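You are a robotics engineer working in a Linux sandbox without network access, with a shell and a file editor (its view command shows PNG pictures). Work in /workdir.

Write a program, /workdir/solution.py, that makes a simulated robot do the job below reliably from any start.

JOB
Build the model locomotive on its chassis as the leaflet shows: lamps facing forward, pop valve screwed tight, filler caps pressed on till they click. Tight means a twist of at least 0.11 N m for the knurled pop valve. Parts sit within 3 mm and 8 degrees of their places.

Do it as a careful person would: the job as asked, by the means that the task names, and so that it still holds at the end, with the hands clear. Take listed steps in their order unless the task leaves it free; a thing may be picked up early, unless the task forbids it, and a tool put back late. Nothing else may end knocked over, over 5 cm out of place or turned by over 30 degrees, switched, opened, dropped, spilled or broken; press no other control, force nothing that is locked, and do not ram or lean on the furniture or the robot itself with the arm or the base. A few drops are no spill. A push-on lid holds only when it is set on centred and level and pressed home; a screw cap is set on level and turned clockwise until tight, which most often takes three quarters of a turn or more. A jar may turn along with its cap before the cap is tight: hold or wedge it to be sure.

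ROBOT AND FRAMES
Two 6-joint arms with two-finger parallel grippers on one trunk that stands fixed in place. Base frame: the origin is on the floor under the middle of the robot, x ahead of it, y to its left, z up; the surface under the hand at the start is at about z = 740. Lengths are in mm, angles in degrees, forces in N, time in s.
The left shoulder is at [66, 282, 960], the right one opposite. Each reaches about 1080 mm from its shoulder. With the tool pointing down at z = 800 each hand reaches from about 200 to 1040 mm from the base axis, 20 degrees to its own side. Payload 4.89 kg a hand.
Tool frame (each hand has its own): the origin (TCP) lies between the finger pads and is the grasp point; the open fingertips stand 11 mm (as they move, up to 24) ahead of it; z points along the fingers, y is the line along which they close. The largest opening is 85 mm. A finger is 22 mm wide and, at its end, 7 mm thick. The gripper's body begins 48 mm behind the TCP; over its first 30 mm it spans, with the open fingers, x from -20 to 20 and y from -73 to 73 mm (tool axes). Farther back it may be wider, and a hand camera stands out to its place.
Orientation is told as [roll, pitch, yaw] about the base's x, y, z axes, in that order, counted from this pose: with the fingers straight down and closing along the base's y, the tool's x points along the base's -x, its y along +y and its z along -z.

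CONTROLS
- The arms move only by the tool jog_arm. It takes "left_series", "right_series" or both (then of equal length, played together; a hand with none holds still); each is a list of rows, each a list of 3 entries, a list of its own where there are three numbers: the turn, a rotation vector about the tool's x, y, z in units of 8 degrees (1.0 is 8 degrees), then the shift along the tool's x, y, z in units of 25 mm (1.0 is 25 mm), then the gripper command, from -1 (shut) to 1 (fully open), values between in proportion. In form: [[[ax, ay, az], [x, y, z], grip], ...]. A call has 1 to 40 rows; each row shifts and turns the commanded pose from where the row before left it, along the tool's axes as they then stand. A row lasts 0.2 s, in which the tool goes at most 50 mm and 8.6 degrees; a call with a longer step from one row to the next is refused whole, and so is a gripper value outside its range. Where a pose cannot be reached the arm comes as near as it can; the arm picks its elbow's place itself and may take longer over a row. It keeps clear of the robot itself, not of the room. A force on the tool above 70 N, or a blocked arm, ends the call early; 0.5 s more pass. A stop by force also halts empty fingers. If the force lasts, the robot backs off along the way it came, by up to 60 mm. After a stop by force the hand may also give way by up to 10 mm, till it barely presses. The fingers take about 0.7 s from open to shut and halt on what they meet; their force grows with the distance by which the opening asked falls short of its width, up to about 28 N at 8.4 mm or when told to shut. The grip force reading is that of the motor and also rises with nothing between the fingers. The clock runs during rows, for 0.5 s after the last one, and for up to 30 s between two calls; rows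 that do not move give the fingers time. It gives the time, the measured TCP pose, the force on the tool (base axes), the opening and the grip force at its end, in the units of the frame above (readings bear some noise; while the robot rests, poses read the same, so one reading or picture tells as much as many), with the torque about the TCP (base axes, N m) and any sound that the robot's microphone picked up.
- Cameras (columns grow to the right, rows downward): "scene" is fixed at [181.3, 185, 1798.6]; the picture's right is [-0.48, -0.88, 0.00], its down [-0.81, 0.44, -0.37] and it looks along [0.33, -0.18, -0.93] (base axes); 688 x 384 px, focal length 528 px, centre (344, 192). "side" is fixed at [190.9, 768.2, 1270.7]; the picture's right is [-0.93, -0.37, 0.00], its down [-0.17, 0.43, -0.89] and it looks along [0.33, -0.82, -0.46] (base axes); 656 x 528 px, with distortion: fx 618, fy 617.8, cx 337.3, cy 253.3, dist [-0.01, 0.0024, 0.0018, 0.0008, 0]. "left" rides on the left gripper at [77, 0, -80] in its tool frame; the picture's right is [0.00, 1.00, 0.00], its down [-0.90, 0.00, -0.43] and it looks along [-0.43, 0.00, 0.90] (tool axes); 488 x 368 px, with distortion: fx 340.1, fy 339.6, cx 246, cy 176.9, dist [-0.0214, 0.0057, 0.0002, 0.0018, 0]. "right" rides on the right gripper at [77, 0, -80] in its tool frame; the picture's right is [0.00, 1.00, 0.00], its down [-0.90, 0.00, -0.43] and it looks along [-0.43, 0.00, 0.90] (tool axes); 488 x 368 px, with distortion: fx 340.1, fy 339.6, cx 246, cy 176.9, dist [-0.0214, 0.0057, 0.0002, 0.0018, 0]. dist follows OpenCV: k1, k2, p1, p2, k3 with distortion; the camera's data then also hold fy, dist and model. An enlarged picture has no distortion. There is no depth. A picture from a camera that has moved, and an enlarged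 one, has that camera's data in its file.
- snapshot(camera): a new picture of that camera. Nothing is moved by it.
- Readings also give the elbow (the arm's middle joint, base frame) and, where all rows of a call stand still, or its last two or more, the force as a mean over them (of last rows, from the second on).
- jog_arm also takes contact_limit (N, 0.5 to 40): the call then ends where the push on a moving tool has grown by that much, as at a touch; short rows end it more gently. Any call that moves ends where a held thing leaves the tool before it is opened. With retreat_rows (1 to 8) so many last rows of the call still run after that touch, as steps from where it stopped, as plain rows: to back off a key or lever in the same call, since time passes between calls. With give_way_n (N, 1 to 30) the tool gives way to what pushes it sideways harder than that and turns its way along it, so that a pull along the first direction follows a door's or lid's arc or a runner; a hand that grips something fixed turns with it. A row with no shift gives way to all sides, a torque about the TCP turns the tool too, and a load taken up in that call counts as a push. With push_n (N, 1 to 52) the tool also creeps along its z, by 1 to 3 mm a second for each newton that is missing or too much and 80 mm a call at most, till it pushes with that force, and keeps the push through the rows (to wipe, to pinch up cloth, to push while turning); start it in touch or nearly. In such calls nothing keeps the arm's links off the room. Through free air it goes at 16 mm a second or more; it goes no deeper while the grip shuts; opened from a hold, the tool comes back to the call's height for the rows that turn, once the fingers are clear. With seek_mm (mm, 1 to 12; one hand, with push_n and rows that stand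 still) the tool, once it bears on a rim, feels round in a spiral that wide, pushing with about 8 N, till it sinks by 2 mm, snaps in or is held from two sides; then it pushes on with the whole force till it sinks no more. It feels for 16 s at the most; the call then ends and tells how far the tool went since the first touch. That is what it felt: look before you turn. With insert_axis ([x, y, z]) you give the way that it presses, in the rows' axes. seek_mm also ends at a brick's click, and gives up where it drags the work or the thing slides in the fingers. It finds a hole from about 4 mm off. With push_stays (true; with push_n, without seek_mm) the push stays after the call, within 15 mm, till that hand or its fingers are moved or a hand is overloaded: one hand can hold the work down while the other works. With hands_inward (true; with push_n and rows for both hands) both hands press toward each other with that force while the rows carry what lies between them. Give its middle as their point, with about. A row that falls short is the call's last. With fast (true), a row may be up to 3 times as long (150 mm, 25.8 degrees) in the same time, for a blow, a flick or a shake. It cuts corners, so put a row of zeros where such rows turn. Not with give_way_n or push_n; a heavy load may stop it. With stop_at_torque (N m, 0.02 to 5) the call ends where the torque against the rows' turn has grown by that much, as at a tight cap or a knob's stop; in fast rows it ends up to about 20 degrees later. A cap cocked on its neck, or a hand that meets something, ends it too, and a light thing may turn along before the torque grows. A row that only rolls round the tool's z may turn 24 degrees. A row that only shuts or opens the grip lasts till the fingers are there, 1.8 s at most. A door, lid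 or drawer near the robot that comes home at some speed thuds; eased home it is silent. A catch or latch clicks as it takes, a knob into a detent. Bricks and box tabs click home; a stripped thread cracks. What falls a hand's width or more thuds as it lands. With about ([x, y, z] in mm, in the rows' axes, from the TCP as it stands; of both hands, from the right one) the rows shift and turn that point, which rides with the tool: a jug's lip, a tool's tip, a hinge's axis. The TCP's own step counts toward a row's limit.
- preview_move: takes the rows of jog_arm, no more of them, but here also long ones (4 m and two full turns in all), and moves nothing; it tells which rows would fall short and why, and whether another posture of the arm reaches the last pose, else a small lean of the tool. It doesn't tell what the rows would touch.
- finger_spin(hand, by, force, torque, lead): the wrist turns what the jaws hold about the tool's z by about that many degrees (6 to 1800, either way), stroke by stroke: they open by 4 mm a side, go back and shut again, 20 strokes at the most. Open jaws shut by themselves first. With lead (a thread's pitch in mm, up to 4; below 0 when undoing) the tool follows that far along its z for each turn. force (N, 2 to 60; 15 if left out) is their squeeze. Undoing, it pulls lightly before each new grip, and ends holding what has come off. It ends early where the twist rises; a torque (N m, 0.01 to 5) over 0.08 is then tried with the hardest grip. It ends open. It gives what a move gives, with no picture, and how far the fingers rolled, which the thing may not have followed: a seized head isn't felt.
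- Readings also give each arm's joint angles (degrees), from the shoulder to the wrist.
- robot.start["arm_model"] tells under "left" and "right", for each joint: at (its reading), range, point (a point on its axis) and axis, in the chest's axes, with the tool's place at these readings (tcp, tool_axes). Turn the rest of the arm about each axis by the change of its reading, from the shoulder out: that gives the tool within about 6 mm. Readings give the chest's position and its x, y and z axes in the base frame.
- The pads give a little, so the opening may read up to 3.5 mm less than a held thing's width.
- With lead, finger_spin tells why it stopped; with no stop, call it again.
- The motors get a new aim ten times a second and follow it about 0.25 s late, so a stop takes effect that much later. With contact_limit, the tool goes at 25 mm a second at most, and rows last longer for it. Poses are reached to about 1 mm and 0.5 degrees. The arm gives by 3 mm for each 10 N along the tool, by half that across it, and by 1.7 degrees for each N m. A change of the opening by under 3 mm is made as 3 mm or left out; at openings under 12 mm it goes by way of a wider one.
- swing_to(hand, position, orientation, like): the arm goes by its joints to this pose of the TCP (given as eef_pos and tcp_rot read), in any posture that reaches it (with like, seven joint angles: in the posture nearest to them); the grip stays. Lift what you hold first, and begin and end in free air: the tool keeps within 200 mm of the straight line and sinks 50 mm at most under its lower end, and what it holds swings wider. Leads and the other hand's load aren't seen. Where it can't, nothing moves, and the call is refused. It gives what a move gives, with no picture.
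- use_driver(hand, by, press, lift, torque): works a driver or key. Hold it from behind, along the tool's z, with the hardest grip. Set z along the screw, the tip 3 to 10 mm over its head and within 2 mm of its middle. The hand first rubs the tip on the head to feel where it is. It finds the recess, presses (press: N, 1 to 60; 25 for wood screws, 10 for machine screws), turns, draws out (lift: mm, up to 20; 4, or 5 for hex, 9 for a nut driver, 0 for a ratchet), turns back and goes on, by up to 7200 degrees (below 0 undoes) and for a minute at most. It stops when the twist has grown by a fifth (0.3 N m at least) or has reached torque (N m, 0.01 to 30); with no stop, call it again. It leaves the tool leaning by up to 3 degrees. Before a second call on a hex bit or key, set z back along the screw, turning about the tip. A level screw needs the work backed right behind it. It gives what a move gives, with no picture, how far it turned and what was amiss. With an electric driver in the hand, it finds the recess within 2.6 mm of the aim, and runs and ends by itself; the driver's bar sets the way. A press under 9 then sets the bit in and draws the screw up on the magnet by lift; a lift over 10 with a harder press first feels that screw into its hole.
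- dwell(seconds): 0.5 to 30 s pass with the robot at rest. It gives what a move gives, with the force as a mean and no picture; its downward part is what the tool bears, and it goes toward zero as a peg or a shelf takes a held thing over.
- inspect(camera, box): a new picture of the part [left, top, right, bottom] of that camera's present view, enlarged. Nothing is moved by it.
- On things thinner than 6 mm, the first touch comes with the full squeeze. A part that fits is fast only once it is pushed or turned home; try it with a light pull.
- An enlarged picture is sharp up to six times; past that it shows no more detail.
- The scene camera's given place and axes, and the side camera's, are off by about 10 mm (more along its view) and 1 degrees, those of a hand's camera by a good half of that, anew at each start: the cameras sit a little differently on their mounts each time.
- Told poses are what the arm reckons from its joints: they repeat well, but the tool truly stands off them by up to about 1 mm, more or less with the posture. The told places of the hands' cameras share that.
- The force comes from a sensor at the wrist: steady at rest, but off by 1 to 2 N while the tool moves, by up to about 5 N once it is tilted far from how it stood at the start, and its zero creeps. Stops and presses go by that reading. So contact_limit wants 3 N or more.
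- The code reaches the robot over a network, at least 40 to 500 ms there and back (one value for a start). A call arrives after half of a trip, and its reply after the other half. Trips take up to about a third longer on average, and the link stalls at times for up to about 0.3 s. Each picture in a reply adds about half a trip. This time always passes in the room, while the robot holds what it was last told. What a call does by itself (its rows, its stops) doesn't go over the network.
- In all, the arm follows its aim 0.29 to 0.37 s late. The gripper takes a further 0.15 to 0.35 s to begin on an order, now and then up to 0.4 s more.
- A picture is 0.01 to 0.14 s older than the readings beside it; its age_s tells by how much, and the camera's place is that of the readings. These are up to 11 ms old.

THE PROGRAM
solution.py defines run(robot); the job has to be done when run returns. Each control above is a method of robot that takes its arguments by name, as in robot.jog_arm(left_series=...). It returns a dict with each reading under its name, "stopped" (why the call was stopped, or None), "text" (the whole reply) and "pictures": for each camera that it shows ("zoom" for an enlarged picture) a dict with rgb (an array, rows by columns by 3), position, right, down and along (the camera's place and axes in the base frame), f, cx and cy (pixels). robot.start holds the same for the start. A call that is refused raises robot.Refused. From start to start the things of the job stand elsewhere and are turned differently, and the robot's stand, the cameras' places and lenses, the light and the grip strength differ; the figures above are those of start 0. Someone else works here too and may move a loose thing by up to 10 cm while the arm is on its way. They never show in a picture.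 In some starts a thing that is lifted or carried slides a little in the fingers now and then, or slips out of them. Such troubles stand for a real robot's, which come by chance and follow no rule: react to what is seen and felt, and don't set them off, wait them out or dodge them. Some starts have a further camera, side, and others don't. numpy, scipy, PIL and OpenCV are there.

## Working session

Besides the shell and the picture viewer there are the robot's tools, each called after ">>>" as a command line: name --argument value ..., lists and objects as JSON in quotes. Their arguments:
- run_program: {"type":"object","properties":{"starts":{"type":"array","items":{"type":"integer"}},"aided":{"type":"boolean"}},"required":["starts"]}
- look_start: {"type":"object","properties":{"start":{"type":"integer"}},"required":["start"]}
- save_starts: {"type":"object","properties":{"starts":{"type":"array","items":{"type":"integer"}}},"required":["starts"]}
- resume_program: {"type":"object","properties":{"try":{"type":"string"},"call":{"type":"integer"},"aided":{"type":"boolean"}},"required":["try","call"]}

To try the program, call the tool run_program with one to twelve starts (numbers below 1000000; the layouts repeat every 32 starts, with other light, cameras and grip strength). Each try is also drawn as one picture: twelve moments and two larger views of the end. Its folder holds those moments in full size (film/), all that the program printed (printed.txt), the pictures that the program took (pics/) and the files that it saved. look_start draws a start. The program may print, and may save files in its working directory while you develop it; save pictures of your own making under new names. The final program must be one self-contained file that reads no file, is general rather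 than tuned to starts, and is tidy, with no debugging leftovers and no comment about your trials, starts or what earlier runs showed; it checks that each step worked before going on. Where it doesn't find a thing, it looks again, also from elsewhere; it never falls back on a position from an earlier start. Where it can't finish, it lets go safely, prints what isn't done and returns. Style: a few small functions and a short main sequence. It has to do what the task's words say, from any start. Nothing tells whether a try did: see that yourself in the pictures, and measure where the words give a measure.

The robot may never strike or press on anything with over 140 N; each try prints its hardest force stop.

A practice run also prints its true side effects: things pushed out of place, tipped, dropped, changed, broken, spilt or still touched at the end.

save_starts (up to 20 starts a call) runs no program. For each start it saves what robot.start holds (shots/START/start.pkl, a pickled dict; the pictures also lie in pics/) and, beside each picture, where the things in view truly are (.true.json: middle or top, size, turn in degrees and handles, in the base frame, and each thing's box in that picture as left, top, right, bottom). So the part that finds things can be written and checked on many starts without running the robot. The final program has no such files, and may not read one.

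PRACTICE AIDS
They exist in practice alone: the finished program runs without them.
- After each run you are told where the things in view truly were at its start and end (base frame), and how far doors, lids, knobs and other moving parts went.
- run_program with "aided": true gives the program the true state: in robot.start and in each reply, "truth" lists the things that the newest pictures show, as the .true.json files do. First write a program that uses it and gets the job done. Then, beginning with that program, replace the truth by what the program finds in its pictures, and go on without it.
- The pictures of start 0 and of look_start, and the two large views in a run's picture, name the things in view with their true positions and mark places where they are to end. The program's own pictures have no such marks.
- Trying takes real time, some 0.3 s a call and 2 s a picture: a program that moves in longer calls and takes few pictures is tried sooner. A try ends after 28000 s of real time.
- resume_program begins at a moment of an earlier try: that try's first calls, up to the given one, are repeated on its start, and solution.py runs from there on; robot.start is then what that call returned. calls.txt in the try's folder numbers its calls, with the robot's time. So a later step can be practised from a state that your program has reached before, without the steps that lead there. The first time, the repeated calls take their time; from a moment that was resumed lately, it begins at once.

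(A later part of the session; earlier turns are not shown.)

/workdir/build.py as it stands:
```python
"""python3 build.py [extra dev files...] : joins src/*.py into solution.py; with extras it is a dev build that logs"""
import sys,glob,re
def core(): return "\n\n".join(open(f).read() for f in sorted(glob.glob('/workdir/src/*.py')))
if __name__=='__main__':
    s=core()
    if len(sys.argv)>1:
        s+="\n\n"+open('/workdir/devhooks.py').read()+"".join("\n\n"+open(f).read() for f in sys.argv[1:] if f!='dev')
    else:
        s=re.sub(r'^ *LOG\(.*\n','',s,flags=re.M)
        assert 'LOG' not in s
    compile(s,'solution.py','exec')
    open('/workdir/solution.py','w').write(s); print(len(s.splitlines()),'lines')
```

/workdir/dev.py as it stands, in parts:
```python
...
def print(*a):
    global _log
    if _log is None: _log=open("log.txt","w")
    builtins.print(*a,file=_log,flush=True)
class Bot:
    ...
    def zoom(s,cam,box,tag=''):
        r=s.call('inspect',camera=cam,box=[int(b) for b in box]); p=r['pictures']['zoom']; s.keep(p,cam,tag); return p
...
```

>>> run_program --starts '[98,100,101,102,103,104]'

```text
start 98: the program ran to its end; ended at 1794 s after 899 calls; force stops 0; side effects: none; picture: runs/032_start98/film.png
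truly, at the start (base frame, mm): side tank middle [460.0, 140.0, 767.0], turned 82.0 degrees; side tank middle [545.0, 22.0, 767.0], turned -140.0 degrees; green boiler middle [644.0, 265.0, 785.0], turned -45.0 degrees; black smokebox middle [973.0, -95.0, 786.0], turned 0.0 degrees; smokebox door middle [911.0, -161.0, 777.0], turned -45.0 degrees; copper capped chimney middle [1050.0, -287.0, 763.0], turned -93.0 degrees; brass dome middle [1078.0, -221.0, 755.0], turned -86.0 degrees; red gas tank middle [739.0, -168.0, 771.0], turned -77.0 degrees; cab front middle [595.0, 159.0, 797.0], turned -45.0 degrees; coal bunker middle [535.0, 219.0, 797.0], turned -45.0 degrees; cab roof middle [951.0, -330.0, 758.0], turned -87.0 degrees; front buffer middle [784.0, -190.0, 757.0], turned -135.0 degrees; white head lamp middle [851.0, -205.0, 761.0], turned -141.0 degrees; front buffer middle [791.0, -134.0, 757.0], turned 121.0 degrees; white head lamp middle [630.0, -2.0, 761.0], turned -129.0 degrees; tank filler cap middle [728.0, -40.0, 755.0], turned 65.0 degrees
truly, at the end (base frame, mm): side tank middle [757.0, 8.0, 839.0], turned -45.0 degrees; side tank middle [812.0, 63.0, 839.0], turned 135.0 degrees; green boiler middle [788.0, 32.0, 857.0], turned -44.0 degrees; black smokebox middle [841.0, -21.0, 858.0], turned -45.0 degrees; smokebox door middle [856.0, -36.0, 854.0], turned -45.0 degrees; copper capped chimney middle [842.0, -22.0, 906.0], turned -98.0 degrees; brass dome middle [804.0, 17.0, 895.0], turned -77.0 degrees; red gas tank middle [726.0, 94.0, 843.0], turned -49.0 degrees; cab front middle [742.0, 78.0, 869.0], turned 135.0 degrees; coal bunker middle [706.0, 114.0, 869.0], turned -45.0 degrees; cab roof middle [726.0, 94.0, 919.0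], turned -44.0 degrees; front buffer middle [848.0, -74.0, 807.0], turned -46.0 degrees; white head lamp middle [892.0, -15.0, 833.0], turned -46.0 degrees; front buffer middle [894.0, -28.0, 807.0], turned -45.0 degrees; white head lamp middle [835.0, -73.0, 833.0], turned -45.0 degrees; tank filler cap middle [812.0, 63.0, 858.0], turned -40.0 degrees
Setback: the lamp has slid too far in the fingers.
The locomotive is built.

start 100: the program ran to its end; ended at 1603 s after 878 calls; force stops 0; side effects: none; picture: runs/032_start100/film.png
truly, at the start (base frame, mm): side tank middle [427.0, 262.0, 767.0], turned -90.0 degrees; side tank middle [415.0, 63.0, 767.0], turned 91.0 degrees; green boiler middle [456.0, 386.0, 776.0], turned -126.0 degrees; black smokebox middle [630.0, -233.0, 786.0], turned -90.0 degrees; smokebox door middle [530.0, -258.0, 777.0], turned -90.0 degrees; copper capped chimney middle [706.0, -313.0, 763.0], turned -58.0 degrees; brass dome middle [564.0, -421.0, 755.0], turned 63.0 degrees; red gas tank middle [357.0, 143.0, 751.0], turned -90.0 degrees; cab front middle [533.0, 192.0, 797.0], turned -90.0 degrees; coal bunker middle [533.0, 277.0, 797.0], turned -90.0 degrees; cab roof middle [473.0, -338.0, 765.0], turned -90.0 degrees; front buffer middle [411.0, -157.0, 756.0], turned -93.0 degrees; white head lamp middle [459.0, 141.0, 761.0], turned -24.0 degrees; front buffer middle [408.0, -94.0, 757.0], turned -130.0 degrees; white head lamp middle [622.0, -189.0, 761.0], turned 174.0 degrees; tank filler cap middle [570.0, 150.0, 755.0], turned 83.0 degrees
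truly, at the end (base frame, mm): side tank middle [542.0, -30.0, 839.0], turned 90.0 degrees; side tank middle [619.0, -30.0, 839.0], turned 90.0 degrees; green boiler middle [580.0, -35.0, 857.0], turned -89.0 degrees; black smokebox middle [580.0, -111.0, 858.0], turned -90.0 degrees; smokebox door middle [580.0, -130.0, 855.0], turned -90.0 degrees; copper capped chimney middle [580.0, -110.0, 906.0], turned 159.0 degrees; brass dome middle [581.0, -57.0, 895.0], turned 167.0 degrees; red gas tank middle [580.0, 53.0, 843.0], turned 19.0 degrees; cab front middle [581.0, 30.0, 869.0], turned -90.0 degrees; coal bunker middle [581.0, 81.0, 869.0], turned -90.0 degrees; cab roof middle [580.0, 52.0, 919.0], turned 90.0 degrees; front buffer middle [612.0, -152.0, 807.0], turned -90.0 degrees; white head lamp middle [539.0, -142.0, 833.0], turned -90.0 degrees; front buffer middle [549.0, -152.0, 807.0], turned -89.0 degrees; white head lamp middle [621.0, -142.0, 833.0], turned -89.0 degrees; tank filler cap middle [542.0, -30.0, 858.0], turned -79.0 degrees
Setback: the pop valve has left the fingers.
Setback: the smokebox door has left the fingers.
The locomotive is built.

start 101: the program ran to its end; ended at 1836 s after 962 calls; force stops 0; side effects: none; picture: runs/032_start101/film.png
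truly, at the start (base frame, mm): side tank middle [614.0, 322.0, 763.0], turned 76.0 degrees; side tank middle [449.0, 96.0, 767.0], turned 91.0 degrees; green boiler middle [469.0, 290.0, 783.0], turned 56.0 degrees; black smokebox middle [680.0, -283.0, 786.0], turned -90.0 degrees; smokebox door middle [580.0, -308.0, 777.0], turned -90.0 degrees; copper capped chimney middle [576.0, -503.0, 763.0], turned 154.0 degrees; brass dome middle [817.0, -384.0, 754.0], turned 59.0 degrees; red gas tank middle [468.0, -31.0, 771.0], turned -15.0 degrees; cab front middle [583.0, 142.0, 797.0], turned -90.0 degrees; coal bunker middle [583.0, 227.0, 797.0], turned -90.0 degrees; cab roof middle [483.0, -423.0, 763.0], turned 19.0 degrees; front buffer middle [546.0, -228.0, 757.0], turned -104.0 degrees; white head lamp middle [455.0, -241.0, 761.0], turned 80.0 degrees; front buffer middle [491.0, -188.0, 757.0], turned 179.0 degrees; white head lamp middle [501.0, 63.0, 761.0], turned 47.0 degrees; tank filler cap middle [543.0, 52.0, 755.0], turned 106.0 degrees
truly, at the end (base frame, mm): side tank middle [591.0, -79.0, 839.0], turned -90.0 degrees; side tank middle [669.0, -79.0, 839.0], turned -90.0 degrees; green boiler middle [630.0, -84.0, 857.0], turned -90.0 degrees; black smokebox middle [630.0, -160.0, 858.0], turned -90.0 degrees; smokebox door middle [630.0, -180.0, 855.0], turned -90.0 degrees; copper capped chimney middle [630.0, -160.0, 906.0], turned -28.0 degrees; brass dome middle [631.0, -106.0, 895.0], turned 105.0 degrees; red gas tank middle [630.0, 4.0, 843.0], turned 119.0 degrees; cab front middle [630.0, -19.0, 869.0], turned -90.0 degrees; coal bunker middle [630.0, 32.0, 869.0], turned -90.0 degrees; cab roof middle [630.0, 3.0, 919.0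], turned -90.0 degrees; front buffer middle [662.0, -202.0, 807.0], turned -91.0 degrees; white head lamp middle [671.0, -191.0, 833.0], turned -91.0 degrees; front buffer middle [598.0, -202.0, 807.0], turned -89.0 degrees; white head lamp middle [589.0, -191.0, 833.0], turned -89.0 degrees; tank filler cap middle [591.0, -79.0, 859.0], turned 134.0 degrees
The locomotive is built.

start 102: the program ran to its end; ended at 1643 s after 814 calls; force stops 0; side effects: none; picture: runs/032_start102/film.png
truly, at the start (base frame, mm): side tank middle [424.0, 300.0, 764.0], turned -112.0 degrees; side tank middle [426.0, 13.0, 767.0], turned -91.0 degrees; green boiler middle [661.0, 234.0, 785.0], turned 52.0 degrees; black smokebox middle [603.0, -296.0, 786.0], turned -40.0 degrees; smokebox door middle [530.0, -308.0, 777.0], turned -90.0 degrees; copper capped chimney middle [372.0, -393.0, 763.0], turned -72.0 degrees; brass dome middle [420.0, -440.0, 764.0], turned 75.0 degrees; red gas tank middle [401.0, -81.0, 771.0], turned -37.0 degrees; cab front middle [533.0, 142.0, 797.0], turned -90.0 degrees; coal bunker middle [533.0, 227.0, 797.0], turned -90.0 degrees; cab roof middle [634.0, -481.0, 748.0], turned 91.0 degrees; front buffer middle [423.0, -239.0, 757.0], turned 8.0 degrees; white head lamp middle [400.0, -191.0, 761.0], turned 84.0 degrees; front buffer middle [475.0, -48.0, 756.0], turned -87.0 degrees; white head lamp middle [457.0, -165.0, 761.0], turned 10.0 degrees; tank filler cap middle [588.0, 109.0, 755.0], turned 17.0 degrees
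truly, at the end (base frame, mm): side tank middle [541.0, -80.0, 839.0], turned -90.0 degrees; side tank middle [620.0, -80.0, 839.0], turned -90.0 degrees; green boiler middle [580.0, -85.0, 857.0], turned -90.0 degrees; black smokebox middle [580.0, -161.0, 858.0], turned -90.0 degrees; smokebox door middle [580.0, -181.0, 854.0], turned -90.0 degrees; copper capped chimney middle [580.0, -161.0, 906.0], turned -38.0 degrees; brass dome middle [581.0, -107.0, 895.0], turned 124.0 degrees; red gas tank middle [580.0, 3.0, 843.0], turned -30.0 degrees; cab front middle [581.0, -20.0, 869.0], turned -90.0 degrees; coal bunker middle [580.0, 31.0, 869.0], turned -90.0 degrees; cab roof middle [580.0, 2.0, 919.0], turned 90.0 degrees; front buffer middle [549.0, -202.0, 807.0], turned -90.0 degrees; white head lamp middle [539.0, -192.0, 833.0], turned -90.0 degrees; front buffer middle [613.0, -202.0, 807.0], turned -89.0 degrees; white head lamp middle [622.0, -192.0, 833.0], turned -90.0 degrees; tank filler cap middle [620.0, -80.0, 858.0], turned -110.0 degrees
The locomotive is built.

start 103: the program ran to its end; ended at 2056 s after 1033 calls; force stops 0; side effects: none; picture: runs/032_start103/film.png
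truly, at the start (base frame, mm): side tank middle [470.0, 134.0, 767.0], turned -45.0 degrees; side tank middle [600.0, 11.0, 767.0], turned 139.0 degrees; green boiler middle [644.0, 265.0, 785.0], turned -45.0 degrees; black smokebox middle [964.0, -109.0, 786.0], turned -148.0 degrees; smokebox door middle [863.0, -113.0, 768.0], turned 26.0 degrees; copper capped chimney middle [918.0, -184.0, 772.0], turned 12.0 degrees; brass dome middle [1084.0, -245.0, 755.0], turned 128.0 degrees; red gas tank middle [653.0, -153.0, 751.0], turned 131.0 degrees; cab front middle [595.0, 159.0, 797.0], turned -45.0 degrees; coal bunker middle [535.0, 219.0, 797.0], turned -45.0 degrees; cab roof middle [945.0, -293.0, 762.0], turned 158.0 degrees; front buffer middle [717.0, -160.0, 757.0], turned 122.0 degrees; white head lamp middle [797.0, -239.0, 761.0], turned -8.0 degrees; front buffer middle [806.0, -147.0, 756.0], turned -28.0 degrees; white head lamp middle [737.0, 201.0, 761.0], turned -62.0 degrees; tank filler cap middle [598.0, 115.0, 755.0], turned -45.0 degrees
truly, at the end (base frame, mm): side tank middle [757.0, 8.0, 839.0], turned 135.0 degrees; side tank middle [813.0, 63.0, 839.0], turned 135.0 degrees; green boiler middle [788.0, 32.0, 857.0], turned -44.0 degrees; black smokebox middle [842.0, -22.0, 858.0], turned -45.0 degrees; smokebox door middle [856.0, -36.0, 855.0], turned -45.0 degrees; copper capped chimney middle [842.0, -22.0, 906.0], turned 91.0 degrees; brass dome middle [804.0, 17.0, 895.0], turned 71.0 degrees; red gas tank middle [727.0, 94.0, 843.0], turned 4.0 degrees; cab front middle [742.0, 78.0, 869.0], turned 135.0 degrees; coal bunker middle [707.0, 114.0, 869.0], turned -45.0 degrees; cab roof middle [727.0, 93.0, 919.0],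 turned 135.0 degrees; front buffer middle [849.0, -74.0, 807.0], turned -44.0 degrees; white head lamp middle [893.0, -15.0, 833.0], turned -46.0 degrees; front buffer middle [895.0, -28.0, 807.0], turned -43.0 degrees; white head lamp middle [835.0, -73.0, 833.0], turned -45.0 degrees; tank filler cap middle [757.0, 8.0, 859.0], turned 75.0 degrees
Setback: something is in the way of the cab front.
Setback: the lamp has left the fingers.
The locomotive is built.

start 104: the program ran to its end; ended at 1393 s after 767 calls; force stops 0; side effects: none; picture: runs/032_start104/film.png
truly, at the start (base frame, mm): side tank middle [402.0, 231.0, 767.0], turned 168.0 degrees; side tank middle [383.0, -36.0, 766.0], turned 73.0 degrees; green boiler middle [677.0, 258.0, 785.0], turned -104.0 degrees; black smokebox middle [643.0, -260.0, 786.0], turned 174.0 degrees; smokebox door middle [567.0, -236.0, 771.0], turned -1.0 degrees; copper capped chimney middle [692.0, -345.0, 763.0], turned -106.0 degrees; brass dome middle [644.0, -431.0, 755.0], turned 26.0 degrees; red gas tank middle [461.0, -252.0, 771.0], turned 38.0 degrees; cab front middle [533.0, 192.0, 797.0], turned -90.0 degrees; coal bunker middle [533.0, 277.0, 797.0], turned -90.0 degrees; cab roof middle [445.0, -383.0, 761.0], turned 162.0 degrees; front buffer middle [460.0, -105.0, 756.0], turned -74.0 degrees; white head lamp middle [455.0, -22.0, 761.0], turned 83.0 degrees; front buffer middle [388.0, -172.0, 753.0], turned 170.0 degrees; white head lamp middle [408.0, 55.0, 761.0], turned -165.0 degrees; tank filler cap middle [499.0, 125.0, 755.0], turned 10.0 degrees
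truly, at the end (base frame, mm): side tank middle [541.0, -30.0, 839.0], turned 90.0 degrees; side tank middle [619.0, -30.0, 839.0], turned 90.0 degrees; green boiler middle [580.0, -35.0, 857.0], turned -89.0 degrees; black smokebox middle [580.0, -111.0, 858.0], turned -89.0 degrees; smokebox door middle [580.0, -131.0, 855.0], turned -89.0 degrees; copper capped chimney middle [580.0, -111.0, 906.0], turned 115.0 degrees; brass dome middle [580.0, -57.0, 895.0], turned -16.0 degrees; red gas tank middle [580.0, 53.0, 843.0], turned 88.0 degrees; cab front middle [580.0, 30.0, 869.0], turned -90.0 degrees; coal bunker middle [580.0, 81.0, 869.0], turned -90.0 degrees; cab roof middle [580.0, 52.0, 919.0], turned -90.0 degrees; front buffer middle [612.0, -152.0, 807.0], turned -89.0 degrees; white head lamp middle [621.0, -142.0, 833.0], turned -90.0 degrees; front buffer middle [548.0, -152.0, 807.0], turned -88.0 degrees; white head lamp middle [539.0, -142.0, 833.0], turned -91.0 degrees; tank filler cap middle [541.0, -30.0, 858.0], turned 80.0 degrees
The locomotive is built.
```

```bash
cd /workdir; ./S 032 | cut -c1-220; W=200 ./L 032_start103 | grep -B12 -A14 "in the way of the cab front" | cut -c1-200
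```

```text
== 032_start100 [1315 1590 #876]  
819#430 SETBACK the pop valve has left the fingers 
975#522 SETBACK the smokebox door has left the fingers 
== 032_start101 [1430 1823 #960]  
948#535 seek [5.21 -1.86 8.74 -1.12 -0.67 0.93] F [-1.1 0.6 1. ]
977#547 seek [13.55 3.67 1.11 0.07 0.57 1.92] F [0.2 -5.8 -0.7]
== 032_start102 [1295 1629 #812]  
1216#741 seek [-1.87 0.16 -1.4 0.1 0.07 -0.11] F [0.2 0.7 1.1]
== 032_start103 [1568 2038 #1030] 
1092#618 SETBACK something is in the way of the cab front 
1162#671 seek [-4.09 1.4 -0.08 0.39 0.04 -0.7 ] F [-1.2 0.7 1.8]
1459#926 SETBACK the lamp has left the fingers 
   check gas tank 0.0 0 [-0. -0. 0. -0. -0. 0.]
== 032_start104 [1188 1380 #765]  
554#223 seek [-1.18 1.75 2.29 -1.53 -0.61 -0.09] F [0.8 -1.1 1.8]
== 032_start98 [1404 1776 #896]  
1144#665 seek [0.45 1.17 1.67 -0.3 0.61 -1.75] F [2.7 -1.7 0. ]
1227#731 seek [0.05 0.21 1.62 -0.25 -0.03 -1.46] F [1.9 -0.7 -0.6]
1265#766 SETBACK the lamp has slid too far in the fingers 
   check gas tank 0.0 0 [0. 0. 0. -0. -0. -0.]
1055#586 ===== coal bunker
1060#593 examined coal bunker left 144 0.69 0.56 0.0 [0. 0.1 -0.5 0.1 0. 0.5]
1060#593 in place? coal bunker [0.02 0.01 -0.54] 0.51
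1060#593 in place? coal bunker [0.02 0.01 -0.54] 0.51
1060#593 ===== cab front
1066#599 examined cab front left 146 0.75 0.8 0.0 [0.6 0.1 -0.8 0.3 -0.9 -179.5]
1066#599 plan left cost 1.11 w 7.6 grip [0. -0.05 87.16] leans [(10.0), (10.0)]
1069#606 last look 147 0.66 173 [-0.05 0.01 -0.21] [0.47 0.33 -0. ]
1071#609 gripped cab front opening 7.6 of 7.6 miss [0.64 -0.31 -0.15 0.13 0.43 0.23] F [-0.1 0.9 0.6]
1088#615 in hand 148 0.42 0.61 [-2.92 0.02 0.64] [0.06 -5.34 0.04]
1089#616 chassis 149 0.88 152 [-0.25 -0.45 -0. ] [0.24 0.11 0. 0. -0. -0.12]
1092#618 touch [-0.11 0.33 13.29 0.1 -0.1 -0.13] F [-0.3 -0.3 1. ] op 7.6
1092#618 SETBACK something is in the way of the cab front 
1105#623 in hand 150 0.58 0.58 [-0.14 0.02 -0.02] [0.11 0.42 -0. ]
1109#629 ===== cab front
1115#636 chassis anew 151 [0.84 0.84 0.84] [-0.16 -0.2 0. 0. -0. 0. ] [0.08 -0.09 0. 0. -0. -0.12]
1121#642 examined cab front left 154 0.2 -0.75 0.0 [3.9 2.7 -2.2 2.4 -2.3 0.9]
1127#648 examined cab front left 156 0.72 0.82 0.0 [-0.1 8.7 -6.2 -0.1 -0.2 -179.4]
1136#651 examined cab front left 157 0.67 0.84 0.0 [0.2 -0.4 0.3 -0.1 0.1 -0.1]
1136#651 plan left cost 1.12 w 7.6 grip [0. 0.05 87.16] leans [(10.0), (10.0)]
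1139#658 last look 158 0.87 173 [0.03 0. -0.01] [-0.13 -0.15 -0. ]
1141#661 gripped cab front opening 7.6 of 7.6 miss [-0.13 -0.82 -0.06 0.11 -0. -0.2 ] F [-1.3 -0.2 0.3]
1150#666 in hand 159 0.63 0.63 [-0.04 0.04 0.01] [0.44 -0.05 0.29]
1150#667 chassis 160 0.81 179 [0.55 0.67 -0. ] [-0. 0.79 0. 0. -0. -0.11]
1153#669 touch [0.15 -0.36 7.82 -0.11 -0.06 0.02] F [0.2 0.2 1. ] op 7.6
1155#670 push [0.09 -0.31 7.72 -0.31 -0.16 0.04] F [-1. 0.7 6.1]
1162#671 < jog_arm {'push_n': 12, 'insert_axis': [0.17, -0.01, 0.98], 'seek_mm': 4} {'stopped': 'stopped in row 5 (left hand): it sank and bears again, or is held from two sides; the commanded pose is
```

```bash
cd /workdir; python3 build.py; cp solution.py final_a.py; grep -c -E "LOG|traceback|pickle|open\(" solution.py; python3 - <<'E'
import ast,builtins
src=open('/workdir/solution.py').read(); t=ast.parse(src)
# unused local variables left over once the log lines are stripped
for f in ast.walk(t):
    if isinstance(f,ast.FunctionDef):
        st={n.id for n in ast.walk(f) if isinstance(n,ast.Name) and isinstance(n.ctx,ast.Store)}|{a.arg for a in f.args.args}
        ld={n.id for n in ast.walk(f) if isinstance(n,ast.Name) and isinstance(n.ctx,ast.Load)}
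        u=st-ld-{'_','self'}
        if u: print(f.name,u)
names={n.id for n in ast.walk(t) if isinstance(n,ast.Name) and isinstance(n.ctx,ast.Load)}|{n.attr for n in ast.walk(t) if isinstance(n,ast.Attribute)}
for n in t.body:
    if isinstance(n,(ast.FunctionDef,ast.ClassDef)) and n.name not in names: print('unused',n.name)
E
```

```text
2355 lines
0
sighting {'bench'}
unused run
```

>>> run_program --starts '[16,17,18,19,20]'

```text
start 16: the program ran to its end; ended at 1614 s after 822 calls; force stops 0; side effects: none; picture: runs/033_start16/film.png
truly, at the start (base frame, mm): side tank middle [492.0, 369.0, 763.0], turned 75.0 degrees; side tank middle [406.0, 102.0, 767.0], turned -10.0 degrees; green boiler middle [590.0, 325.0, 785.0], turned -95.0 degrees; black smokebox middle [550.0, -225.0, 786.0], turned -99.0 degrees; smokebox door middle [422.0, -266.0, 768.0], turned -19.0 degrees; copper capped chimney middle [641.0, -448.0, 763.0], turned -2.0 degrees; brass dome middle [602.0, -294.0, 764.0], turned 116.0 degrees; red gas tank middle [618.0, -232.0, 771.0], turned -120.0 degrees; cab front middle [483.0, 192.0, 797.0], turned -90.0 degrees; coal bunker middle [483.0, 277.0, 797.0], turned -90.0 degrees; cab roof middle [389.0, -411.0, 757.0], turned -176.0 degrees; front buffer middle [390.0, -109.0, 756.0], turned -168.0 degrees; white head lamp middle [619.0, -34.0, 761.0], turned 72.0 degrees; front buffer middle [368.0, 37.0, 756.0], turned -160.0 degrees; white head lamp middle [435.0, -190.0, 761.0], turned 83.0 degrees; tank filler cap middle [435.0, 52.0, 755.0], turned -90.0 degrees
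truly, at the end (base frame, mm): side tank middle [492.0, -30.0, 839.0], turned -90.0 degrees; side tank middle [570.0, -30.0, 839.0], turned 90.0 degrees; green boiler middle [530.0, -35.0, 857.0], turned -90.0 degrees; black smokebox middle [530.0, -111.0, 858.0], turned -90.0 degrees; smokebox door middle [530.0, -131.0, 855.0], turned -90.0 degrees; copper capped chimney middle [530.0, -111.0, 906.0], turned -116.0 degrees; brass dome middle [531.0, -58.0, 895.0], turned 83.0 degrees; cab front middle [530.0, 30.0, 869.0], turned -90.0 degrees; coal bunker middle [530.0, 81.0, 869.0], turned -90.0 degrees; cab roof middle [531.0, 52.0, 919.0], turned 90.0 degrees; front buffer middle [563.0, -153.0, 807.0], turned -89.0 degrees; white head lamp middle [489.0, -143.0, 833.0], turned -90.0 degrees; front buffer middle [499.0, -153.0, 807.0], turned -90.0 degrees; white head lamp middle [571.0, -142.0, 833.0], turned -90.0 degrees; tank filler cap middle [492.0, -30.0, 858.0], turned -139.0 degrees; tank filler cap middle [570.0, -30.0, 858.0], turned -94.0 degrees
The locomotive is built.

start 17: the program ran to its end; ended at 2034 s after 1159 calls; force stops 1, the hardest at 92 N; side effects: loco buffer0 on the floor; picture: runs/033_start17/film.png
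truly, at the start (base frame, mm): side tank middle [512.0, 316.0, 752.0], turned 178.0 degrees; side tank middle [536.0, 59.0, 767.0], turned 104.0 degrees; green boiler middle [771.0, 331.0, 765.0], turned 159.0 degrees; black smokebox middle [730.0, -283.0, 786.0], turned -90.0 degrees; smokebox door middle [650.0, -249.0, 768.0], turned -139.0 degrees; copper capped chimney middle [694.0, -480.0, 763.0], turned 20.0 degrees; brass dome middle [696.0, -353.0, 764.0], turned 67.0 degrees; red gas tank middle [509.0, -40.0, 771.0], turned -153.0 degrees; cab front middle [633.0, 142.0, 797.0], turned -90.0 degrees; coal bunker middle [633.0, 227.0, 797.0], turned -90.0 degrees; cab roof middle [599.0, -481.0, 753.0], turned -3.0 degrees; front buffer middle [467.0, -309.0, 747.0], turned 88.0 degrees; white head lamp middle [587.0, -199.0, 761.0], turned 135.0 degrees; front buffer middle [568.0, -273.0, 769.0], turned -90.0 degrees; white head lamp middle [496.0, -199.0, 761.0], turned 31.0 degrees; tank filler cap middle [617.0, 104.0, 755.0], turned 31.0 degrees
truly, at the end (base frame, mm): side tank middle [629.0, 55.0, 839.0], turned 77.0 degrees; side tank middle [705.0, 38.0, 839.0], turned 77.0 degrees; green boiler middle [666.0, 42.0, 857.0], turned -103.0 degrees; black smokebox middle [649.0, -33.0, 858.0], turned -103.0 degrees; smokebox door middle [645.0, -53.0, 854.0], turned -102.0 degrees; copper capped chimney middle [649.0, -33.0, 906.0], turned -107.0 degrees; brass dome middle [661.0, 21.0, 895.0], turned -79.0 degrees; red gas tank middle [686.0, 127.0, 843.0], turned -35.0 degrees; cab front middle [681.0, 105.0, 869.0], turned -102.0 degrees; coal bunker middle [692.0, 154.0, 869.0], turned -103.0 degrees; cab roof middle [686.0, 126.0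, 919.0], turned 78.0 degrees; front buffer middle [396.0, 339.0, 8.0], turned -7.0 degrees; white head lamp middle [549.0, -46.0, 761.0], turned 121.0 degrees; front buffer middle [515.0, -116.0, 769.0], turned -104.0 degrees; white head lamp middle [127.0, 96.0, 58.0], turned -66.0 degrees; tank filler cap middle [629.0, 55.0, 858.0], turned -66.0 degrees
Setback: the pop valve is no longer where it was.
Setback: stopped in row 8 (right hand): the force on the tool passed its limit at 92 N (the readings are from after the stop); the commanded pose is now the measured one.
Not set down yet: the buffer has left the fingers.
Stopped: no buffer was found.
Not done: buffer, buffer, lamp, lamp.

start 18: the program ran to its end; ended at 1865 s after 852 calls; force stops 0; side effects: none; picture: runs/033_start18/film.png
truly, at the start (base frame, mm): side tank middle [472.0, 134.0, 767.0], turned 21.0 degrees; side tank middle [428.0, 14.0, 765.0], turned -69.0 degrees; green boiler middle [567.0, 300.0, 776.0], turned -28.0 degrees; black smokebox middle [707.0, -323.0, 786.0], turned 77.0 degrees; smokebox door middle [623.0, -308.0, 768.0], turned 150.0 degrees; copper capped chimney middle [467.0, -536.0, 763.0], turned -39.0 degrees; brass dome middle [727.0, -522.0, 755.0], turned -125.0 degrees; red gas tank middle [511.0, -273.0, 771.0], turned 72.0 degrees; cab front middle [583.0, 92.0, 797.0], turned -90.0 degrees; coal bunker middle [583.0, 177.0, 797.0], turned -90.0 degrees; cab roof middle [461.0, -403.0, 761.0], turned 91.0 degrees; front buffer middle [449.0, -242.0, 756.0], turned 114.0 degrees; white head lamp middle [449.0, -100.0, 761.0], turned -106.0 degrees; front buffer middle [420.0, -309.0, 748.0], turned -121.0 degrees; white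 head lamp middle [723.0, -268.0, 761.0], turned 17.0 degrees; tank filler cap middle [536.0, -63.0, 755.0], turned 133.0 degrees
truly, at the end (base frame, mm): side tank middle [592.0, -130.0, 839.0], turned -90.0 degrees; side tank middle [669.0, -130.0, 839.0], turned 90.0 degrees; green boiler middle [630.0, -135.0, 857.0], turned -89.0 degrees; black smokebox middle [630.0, -211.0, 858.0], turned -90.0 degrees; smokebox door middle [630.0, -231.0, 854.0], turned -90.0 degrees; copper capped chimney middle [630.0, -210.0, 906.0], turned -11.0 degrees; brass dome middle [631.0, -156.0, 895.0], turned -99.0 degrees; red gas tank middle [630.0, -47.0, 843.0], turned 98.0 degrees; cab front middle [630.0, -70.0, 869.0], turned -91.0 degrees; coal bunker middle [630.0, -19.0, 869.0], turned -91.0 degrees; cab roof middle [630.0, -49.0, 919.0], turned 90.0 degrees; front buffer middle [662.0, -253.0, 807.0], turned -90.0 degrees; white head lamp middle [589.0, -242.0, 833.0], turned -91.0 degrees; front buffer middle [599.0, -252.0, 807.0], turned -90.0 degrees; white head lamp middle [671.0, -242.0, 833.0], turned -90.0 degrees; tank filler cap middle [669.0, -130.0, 858.0], turned 93.0 degrees
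Setback: the pop valve has left the fingers.
The locomotive is built.

start 19: the program ran to its end; ended at 1836 s after 898 calls; force stops 0; side effects: none; picture: runs/033_start19/film.png
truly, at the start (base frame, mm): side tank middle [412.0, 214.0, 767.0], turned 145.0 degrees; side tank middle [437.0, 25.0, 767.0], turned 70.0 degrees; green boiler middle [517.0, 320.0, 776.0], turned 14.0 degrees; black smokebox middle [604.0, -263.0, 786.0], turned -6.0 degrees; smokebox door middle [465.0, -324.0, 768.0], turned 76.0 degrees; copper capped chimney middle [585.0, -355.0, 772.0], turned 43.0 degrees; brass dome middle [627.0, -488.0, 755.0], turned -21.0 degrees; red gas tank middle [432.0, -129.0, 771.0], turned 174.0 degrees; cab front middle [533.0, 142.0, 797.0], turned -90.0 degrees; coal bunker middle [533.0, 227.0, 797.0], turned -90.0 degrees; cab roof middle [442.0, -428.0, 762.0], turned 89.0 degrees; front buffer middle [659.0, -275.0, 756.0], turned 100.0 degrees; white head lamp middle [675.0, 30.0, 761.0], turned -27.0 degrees; front buffer middle [435.0, -195.0, 756.0], turned -119.0 degrees; white head lamp middle [411.0, -55.0, 761.0], turned 149.0 degrees; tank filler cap middle [500.0, 35.0, 755.0], turned -46.0 degrees
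truly, at the end (base frame, mm): side tank middle [541.0, -79.0, 839.0], turned 90.0 degrees; side tank middle [619.0, -79.0, 839.0], turned -90.0 degrees; green boiler middle [580.0, -84.0, 857.0], turned -90.0 degrees; black smokebox middle [580.0, -160.0, 858.0], turned -90.0 degrees; smokebox door middle [580.0, -181.0, 855.0], turned -89.0 degrees; copper capped chimney middle [580.0, -161.0, 906.0], turned 51.0 degrees; brass dome middle [580.0, -107.0, 895.0], turned -68.0 degrees; red gas tank middle [580.0, 3.0, 843.0], turned -62.0 degrees; cab front middle [580.0, -20.0, 869.0], turned -90.0 degrees; coal bunker middle [580.0, 31.0, 869.0], turned -90.0 degrees; cab roof middle [580.0, 3.0, 919.0], turned -91.0 degrees; front buffer middle [612.0, -202.0, 807.0], turned -90.0 degrees; white head lamp middle [539.0, -192.0, 833.0], turned -90.0 degrees; front buffer middle [548.0, -202.0, 807.0], turned -90.0 degrees; white head lamp middle [621.0, -191.0, 833.0], turned -90.0 degrees; tank filler cap middle [541.0, -79.0, 858.0], turned -123.0 degrees
Setback: the lamp has left the fingers.
The locomotive is built.

start 20: the program ran to its end; ended at 1689 s after 883 calls; force stops 0; side effects: none; picture: runs/033_start20/film.png
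truly, at the start (base frame, mm): side tank middle [488.0, 186.0, 767.0], turned 112.0 degrees; side tank middle [476.0, 24.0, 767.0], turned -134.0 degrees; green boiler middle [693.0, 182.0, 785.0], turned -90.0 degrees; black smokebox middle [666.0, -261.0, 786.0], turned 114.0 degrees; smokebox door middle [508.0, -296.0, 768.0], turned -140.0 degrees; copper capped chimney middle [655.0, -390.0, 772.0], turned -78.0 degrees; brass dome middle [444.0, -392.0, 764.0], turned 166.0 degrees; red gas tank middle [518.0, -60.0, 771.0], turned -35.0 degrees; cab front middle [583.0, 142.0, 797.0], turned -90.0 degrees; coal bunker middle [583.0, 227.0, 797.0], turned -90.0 degrees; cab roof middle [629.0, -479.0, 753.0], turned -180.0 degrees; front buffer middle [404.0, -251.0, 746.0], turned -2.0 degrees; white head lamp middle [444.0, -183.0, 761.0], turned 173.0 degrees; front buffer middle [580.0, -253.0, 757.0], turned 35.0 degrees; white head lamp middle [713.0, 67.0, 761.0], turned 73.0 degrees; tank filler cap middle [609.0, 96.0, 755.0], turned -180.0 degrees
truly, at the end (base frame, mm): side tank middle [591.0, -79.0, 839.0], turned -90.0 degrees; side tank middle [669.0, -79.0, 839.0], turned -90.0 degrees; green boiler middle [630.0, -85.0, 857.0], turned -90.0 degrees; black smokebox middle [630.0, -160.0, 858.0], turned -90.0 degrees; smokebox door middle [630.0, -180.0, 855.0], turned -90.0 degrees; copper capped chimney middle [629.0, -160.0, 906.0], turned 133.0 degrees; brass dome middle [630.0, -107.0, 895.0], turned 83.0 degrees; red gas tank middle [630.0, 3.0, 843.0], turned 47.0 degrees; cab front middle [630.0, -20.0, 869.0], turned -89.0 degrees; coal bunker middle [630.0, 31.0, 869.0], turned -89.0 degrees; cab roof middle [630.0, 3.0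, 919.0], turned -90.0 degrees; front buffer middle [598.0, -202.0, 807.0], turned -90.0 degrees; white head lamp middle [671.0, -192.0, 833.0], turned -89.0 degrees; front buffer middle [662.0, -202.0, 807.0], turned -90.0 degrees; white head lamp middle [589.0, -192.0, 833.0], turned -90.0 degrees; tank filler cap middle [591.0, -79.0, 858.0], turned 19.0 degrees
Setback: something is in the way of the smokebox.
The locomotive is built.
```

View /workdir/runs/033_start17/film.png

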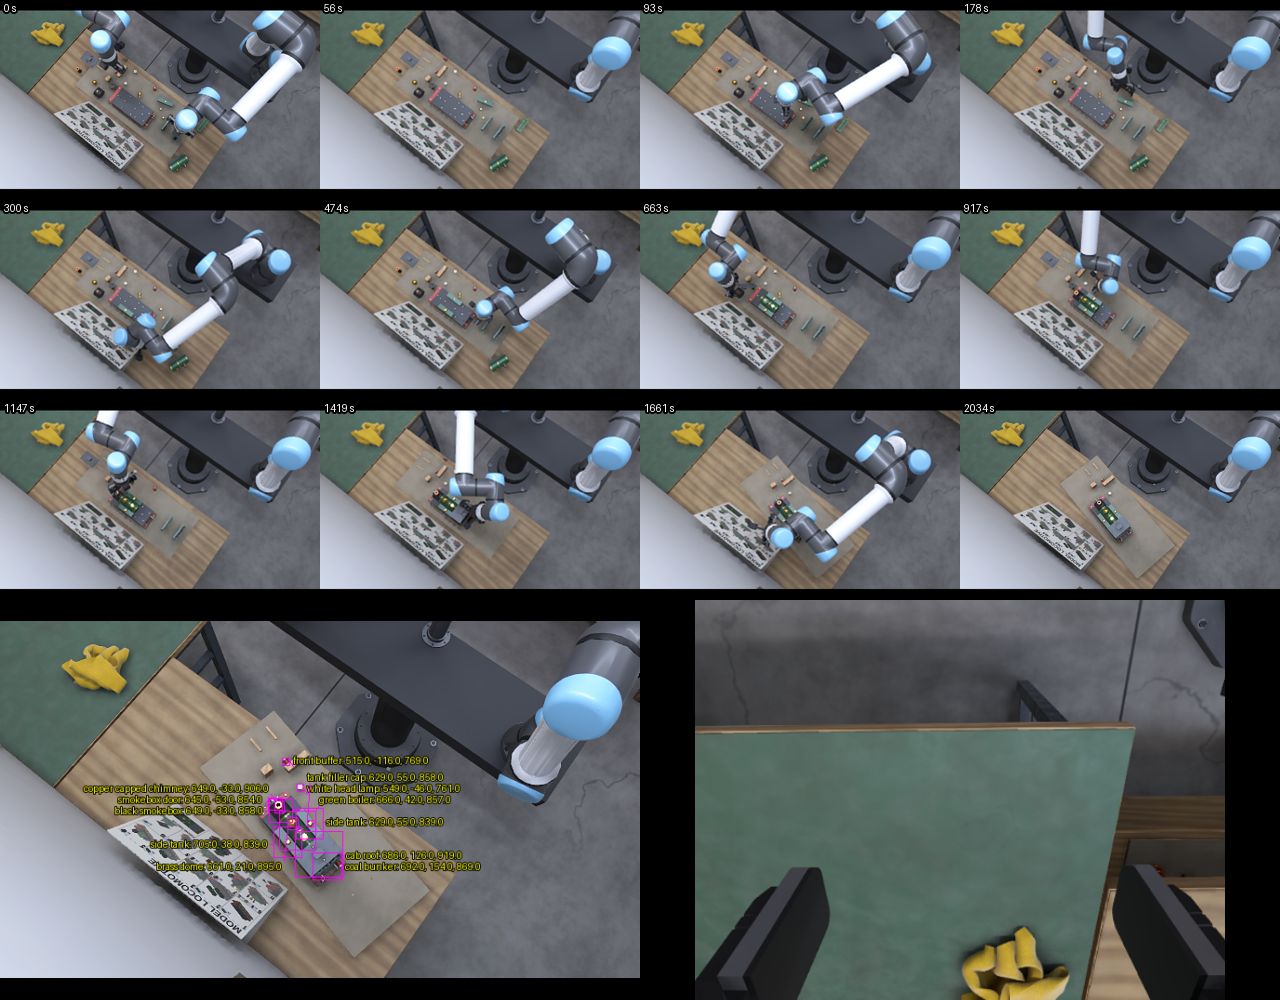

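```bash
cd /workdir; ls runs/033_start17 runs/033_start17/film; ls runs/033_start17/pics | wc -l; ls runs/033_start17/pics | tail -5
```

```text
runs/033_start17:
calls.txt
film
film.png
pics
printed.txt
solution.py

runs/033_start17/film:
00_0s.png
01_56s.png
02_93s.png
03_178s.png
04_300s.png
05_474s.png
06_663s.png
07_917s.png
08_1147s.png
09_1419s.png
10_1661s.png
11_2034s.png
904
997_zoom.png
998_zoom.json
998_zoom.png
999_zoom.json
999_zoom.png
```

```bash
cd /workdir; awk '$2>1425 && $2<1560' runs/033_start17/calls.txt | awk '{printf "%s:%s:%s ", $1,$2,$4}'; echo; ls runs/033_start17/pics | grep png | sort -n | awk -F_ '$1>735 && $1<800' | tr '\n' ' '
```

```text
721:1426.7:jog_arm 722:1426.8:inspect 723:1431.5:jog_arm 724:1431.7:preview_move 725:1433.0:jog_arm 726:1434.2:jog_arm 727:1434.3:inspect 728:1435.5:jog_arm 729:1437.1:jog_arm 730:1438.6:jog_arm 731:1441.1:jog_arm 732:1442.2:preview_move 733:1444.5:jog_arm 734:1445.5:jog_arm 735:1449.1:preview_move 736:1454.7:jog_arm 737:1456.4:jog_arm 738:1458.3:jog_arm 739:1460.7:jog_arm 740:1460.9:preview_move 741:1462.8:jog_arm 742:1462.9:inspect 743:1463.3:preview_move 744:1466.8:jog_arm 745:1466.9:inspect 746:1467.8:preview_move 747:1469.3:jog_arm 748:1469.4:inspect 749:1469.6:inspect 750:1469.8:inspect 751:1470.0:inspect 752:1470.3:preview_move 753:1473.8:jog_arm 754:1473.9:inspect 755:1474.1:inspect 756:1474.3:inspect 757:1474.5:inspect 758:1492.0:preview_move 759:1493.7:jog_arm 760:1493.8:inspect 761:1494.0:inspect 762:1494.2:inspect 763:1494.4:inspect 764:1495.5:preview_move 765:1497.8:jog_arm 766:1497.9:inspect 767:1498.1:inspect 768:1498.3:inspect 769:1498.5:inspect 770:1499.5:preview_move 771:1502.5:jog_arm 772:1502.7:inspect 773:1502.8:inspect 774:1503.0:inspect 775:1503.2:inspect 776:1503.9:preview_move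 777:1508.3:jog_arm 778:1508.4:inspect 779:1508.6:inspect 780:1508.8:inspect 781:1509.0:inspect 782:1509.7:preview_move 783:1513.6:jog_arm 784:1514.1:preview_move 785:1520.2:jog_arm 786:1520.3:inspect 787:1520.5:inspect 788:1520.6:inspect 789:1520.8:inspect 790:1521.8:preview_move 791:1525.8:jog_arm 792:1525.9:inspect 793:1526.0:inspect 794:1526.2:inspect 795:1526.4:inspect 796:1527.4:preview_move 797:1529.9:jog_arm 798:1530.1:inspect 799:1530.2:inspect 800:1530.4:inspect 801:1530.6:inspect 802:1531.3:preview_move 803:1534.0:jog_arm 804:1534.1:inspect 805:1534.3:inspect 806:1534.5:inspect 807:1534.7:inspect 808:1551.6:preview_move 809:1556.3:jog_arm 810:1556.4:inspect 811:1556.6:inspect 812:1556.8:inspect 813:1557.0:inspect 814:1557.7:preview_move 
739_zoom.png 744_zoom.png 747_zoom.png 752_zoom.png 760_zoom.png 761_zoom.png 770_zoom.png 774_zoom.png 777_zoom.png 780_zoom.png 785_zoom.png 
```

```bash
cd /workdir; ls runs/033_start17/pics | grep png | sort -n | awk -F_ '$1>690 && $1<750' | tr '\n' ' '; awk '$1>=705 && $1<=722' runs/033_start17/calls.txt | awk '{printf "%s:%s:%s ", $1,$2,$4}'; cat mont.py
```

```text
691_zoom.png 701_zoom.png 704_zoom.png 707_zoom.png 710_zoom.png 717_zoom.png 725_zoom.png 726_zoom.png 735_zoom.png 739_zoom.png 744_zoom.png 747_zoom.png 705:1403.1:jog_arm 706:1405.4:jog_arm 707:1407.8:jog_arm 708:1409.5:jog_arm 709:1411.5:jog_arm 710:1413.0:jog_arm 711:1413.2:preview_move 712:1414.4:jog_arm 713:1414.5:inspect 714:1415.2:preview_move 715:1418.8:jog_arm 716:1418.9:inspect 717:1419.8:preview_move 718:1423.4:jog_arm 719:1423.5:inspect 720:1423.9:preview_move 721:1426.7:jog_arm 722:1426.8:inspect import sys,numpy as np,cv2
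from PIL import Image
def mont(files,cols,out,scale=1.0,label=True):
    ims=[np.array(Image.open(f).convert('RGB')) if isinstance(f,str) else f for f in files]
    ims=[cv2.resize(i,None,fx=scale,fy=scale,interpolation=cv2.INTER_AREA if scale<1 else cv2.INTER_CUBIC) for i in ims]
    h=max(i.shape[0] for i in ims); w=max(i.shape[1] for i in ims)
    rows=(len(ims)+cols-1)//cols
    M=np.zeros((rows*h,cols*w,3),np.uint8)
    for k,i in enumerate(ims):
        i=i.copy()
        if label and isinstance(files[k],str): cv2.putText(i,files[k].split('/')[-1][:-4],(2,12),0,0.4,(255,255,0),1)
        M[k//cols*h:k//cols*h+i.shape[0],k%cols*w:k%cols*w+i.shape[1]]=i
    Image.fromarray(M).save(out)
if __name__=='__main__':
    mont(sys.argv[4:],int(sys.argv[2]),sys.argv[1],float(sys.argv[3]))
```

```bash
cd /workdir; ls runs/033_start17/pics | grep png | sort -n | tail -3; ls runs/033_start17/pics | grep png | sort -n | wc -l; grep -c inspect runs/033_start17/calls.txt; python3 - <<'E'
import glob,re
calls=[l.split() for l in open('/workdir/runs/033_start17/calls.txt')]
ins=[c[0] for c in calls if c[-1]=='inspect']
pics=sorted(glob.glob('/workdir/runs/033_start17/pics/*zoom.png'),key=lambda f:int(f.split('/')[-1].split('_')[0]))
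m=dict(zip(ins,pics))
for k in ('713','716','719','722','727','742','745'): print(k,m.get(k))
E
```

```text
1219_zoom.png
1220_zoom.png
1221_zoom.png
452
448
713 /workdir/runs/033_start17/pics/770_zoom.png
716 /workdir/runs/033_start17/pics/774_zoom.png
719 /workdir/runs/033_start17/pics/777_zoom.png
722 /workdir/runs/033_start17/pics/780_zoom.png
727 /workdir/runs/033_start17/pics/785_zoom.png
742 /workdir/runs/033_start17/pics/800_zoom.png
745 /workdir/runs/033_start17/pics/803_zoom.png
```

```bash
cd /workdir; P=runs/033_start17/pics; python3 mont.py v/a.png 3 0.8 $P/774_zoom.png $P/777_zoom.png $P/780_zoom.png $P/785_zoom.png $P/800_zoom.png $P/803_zoom.png
```

```text
(no output)
```

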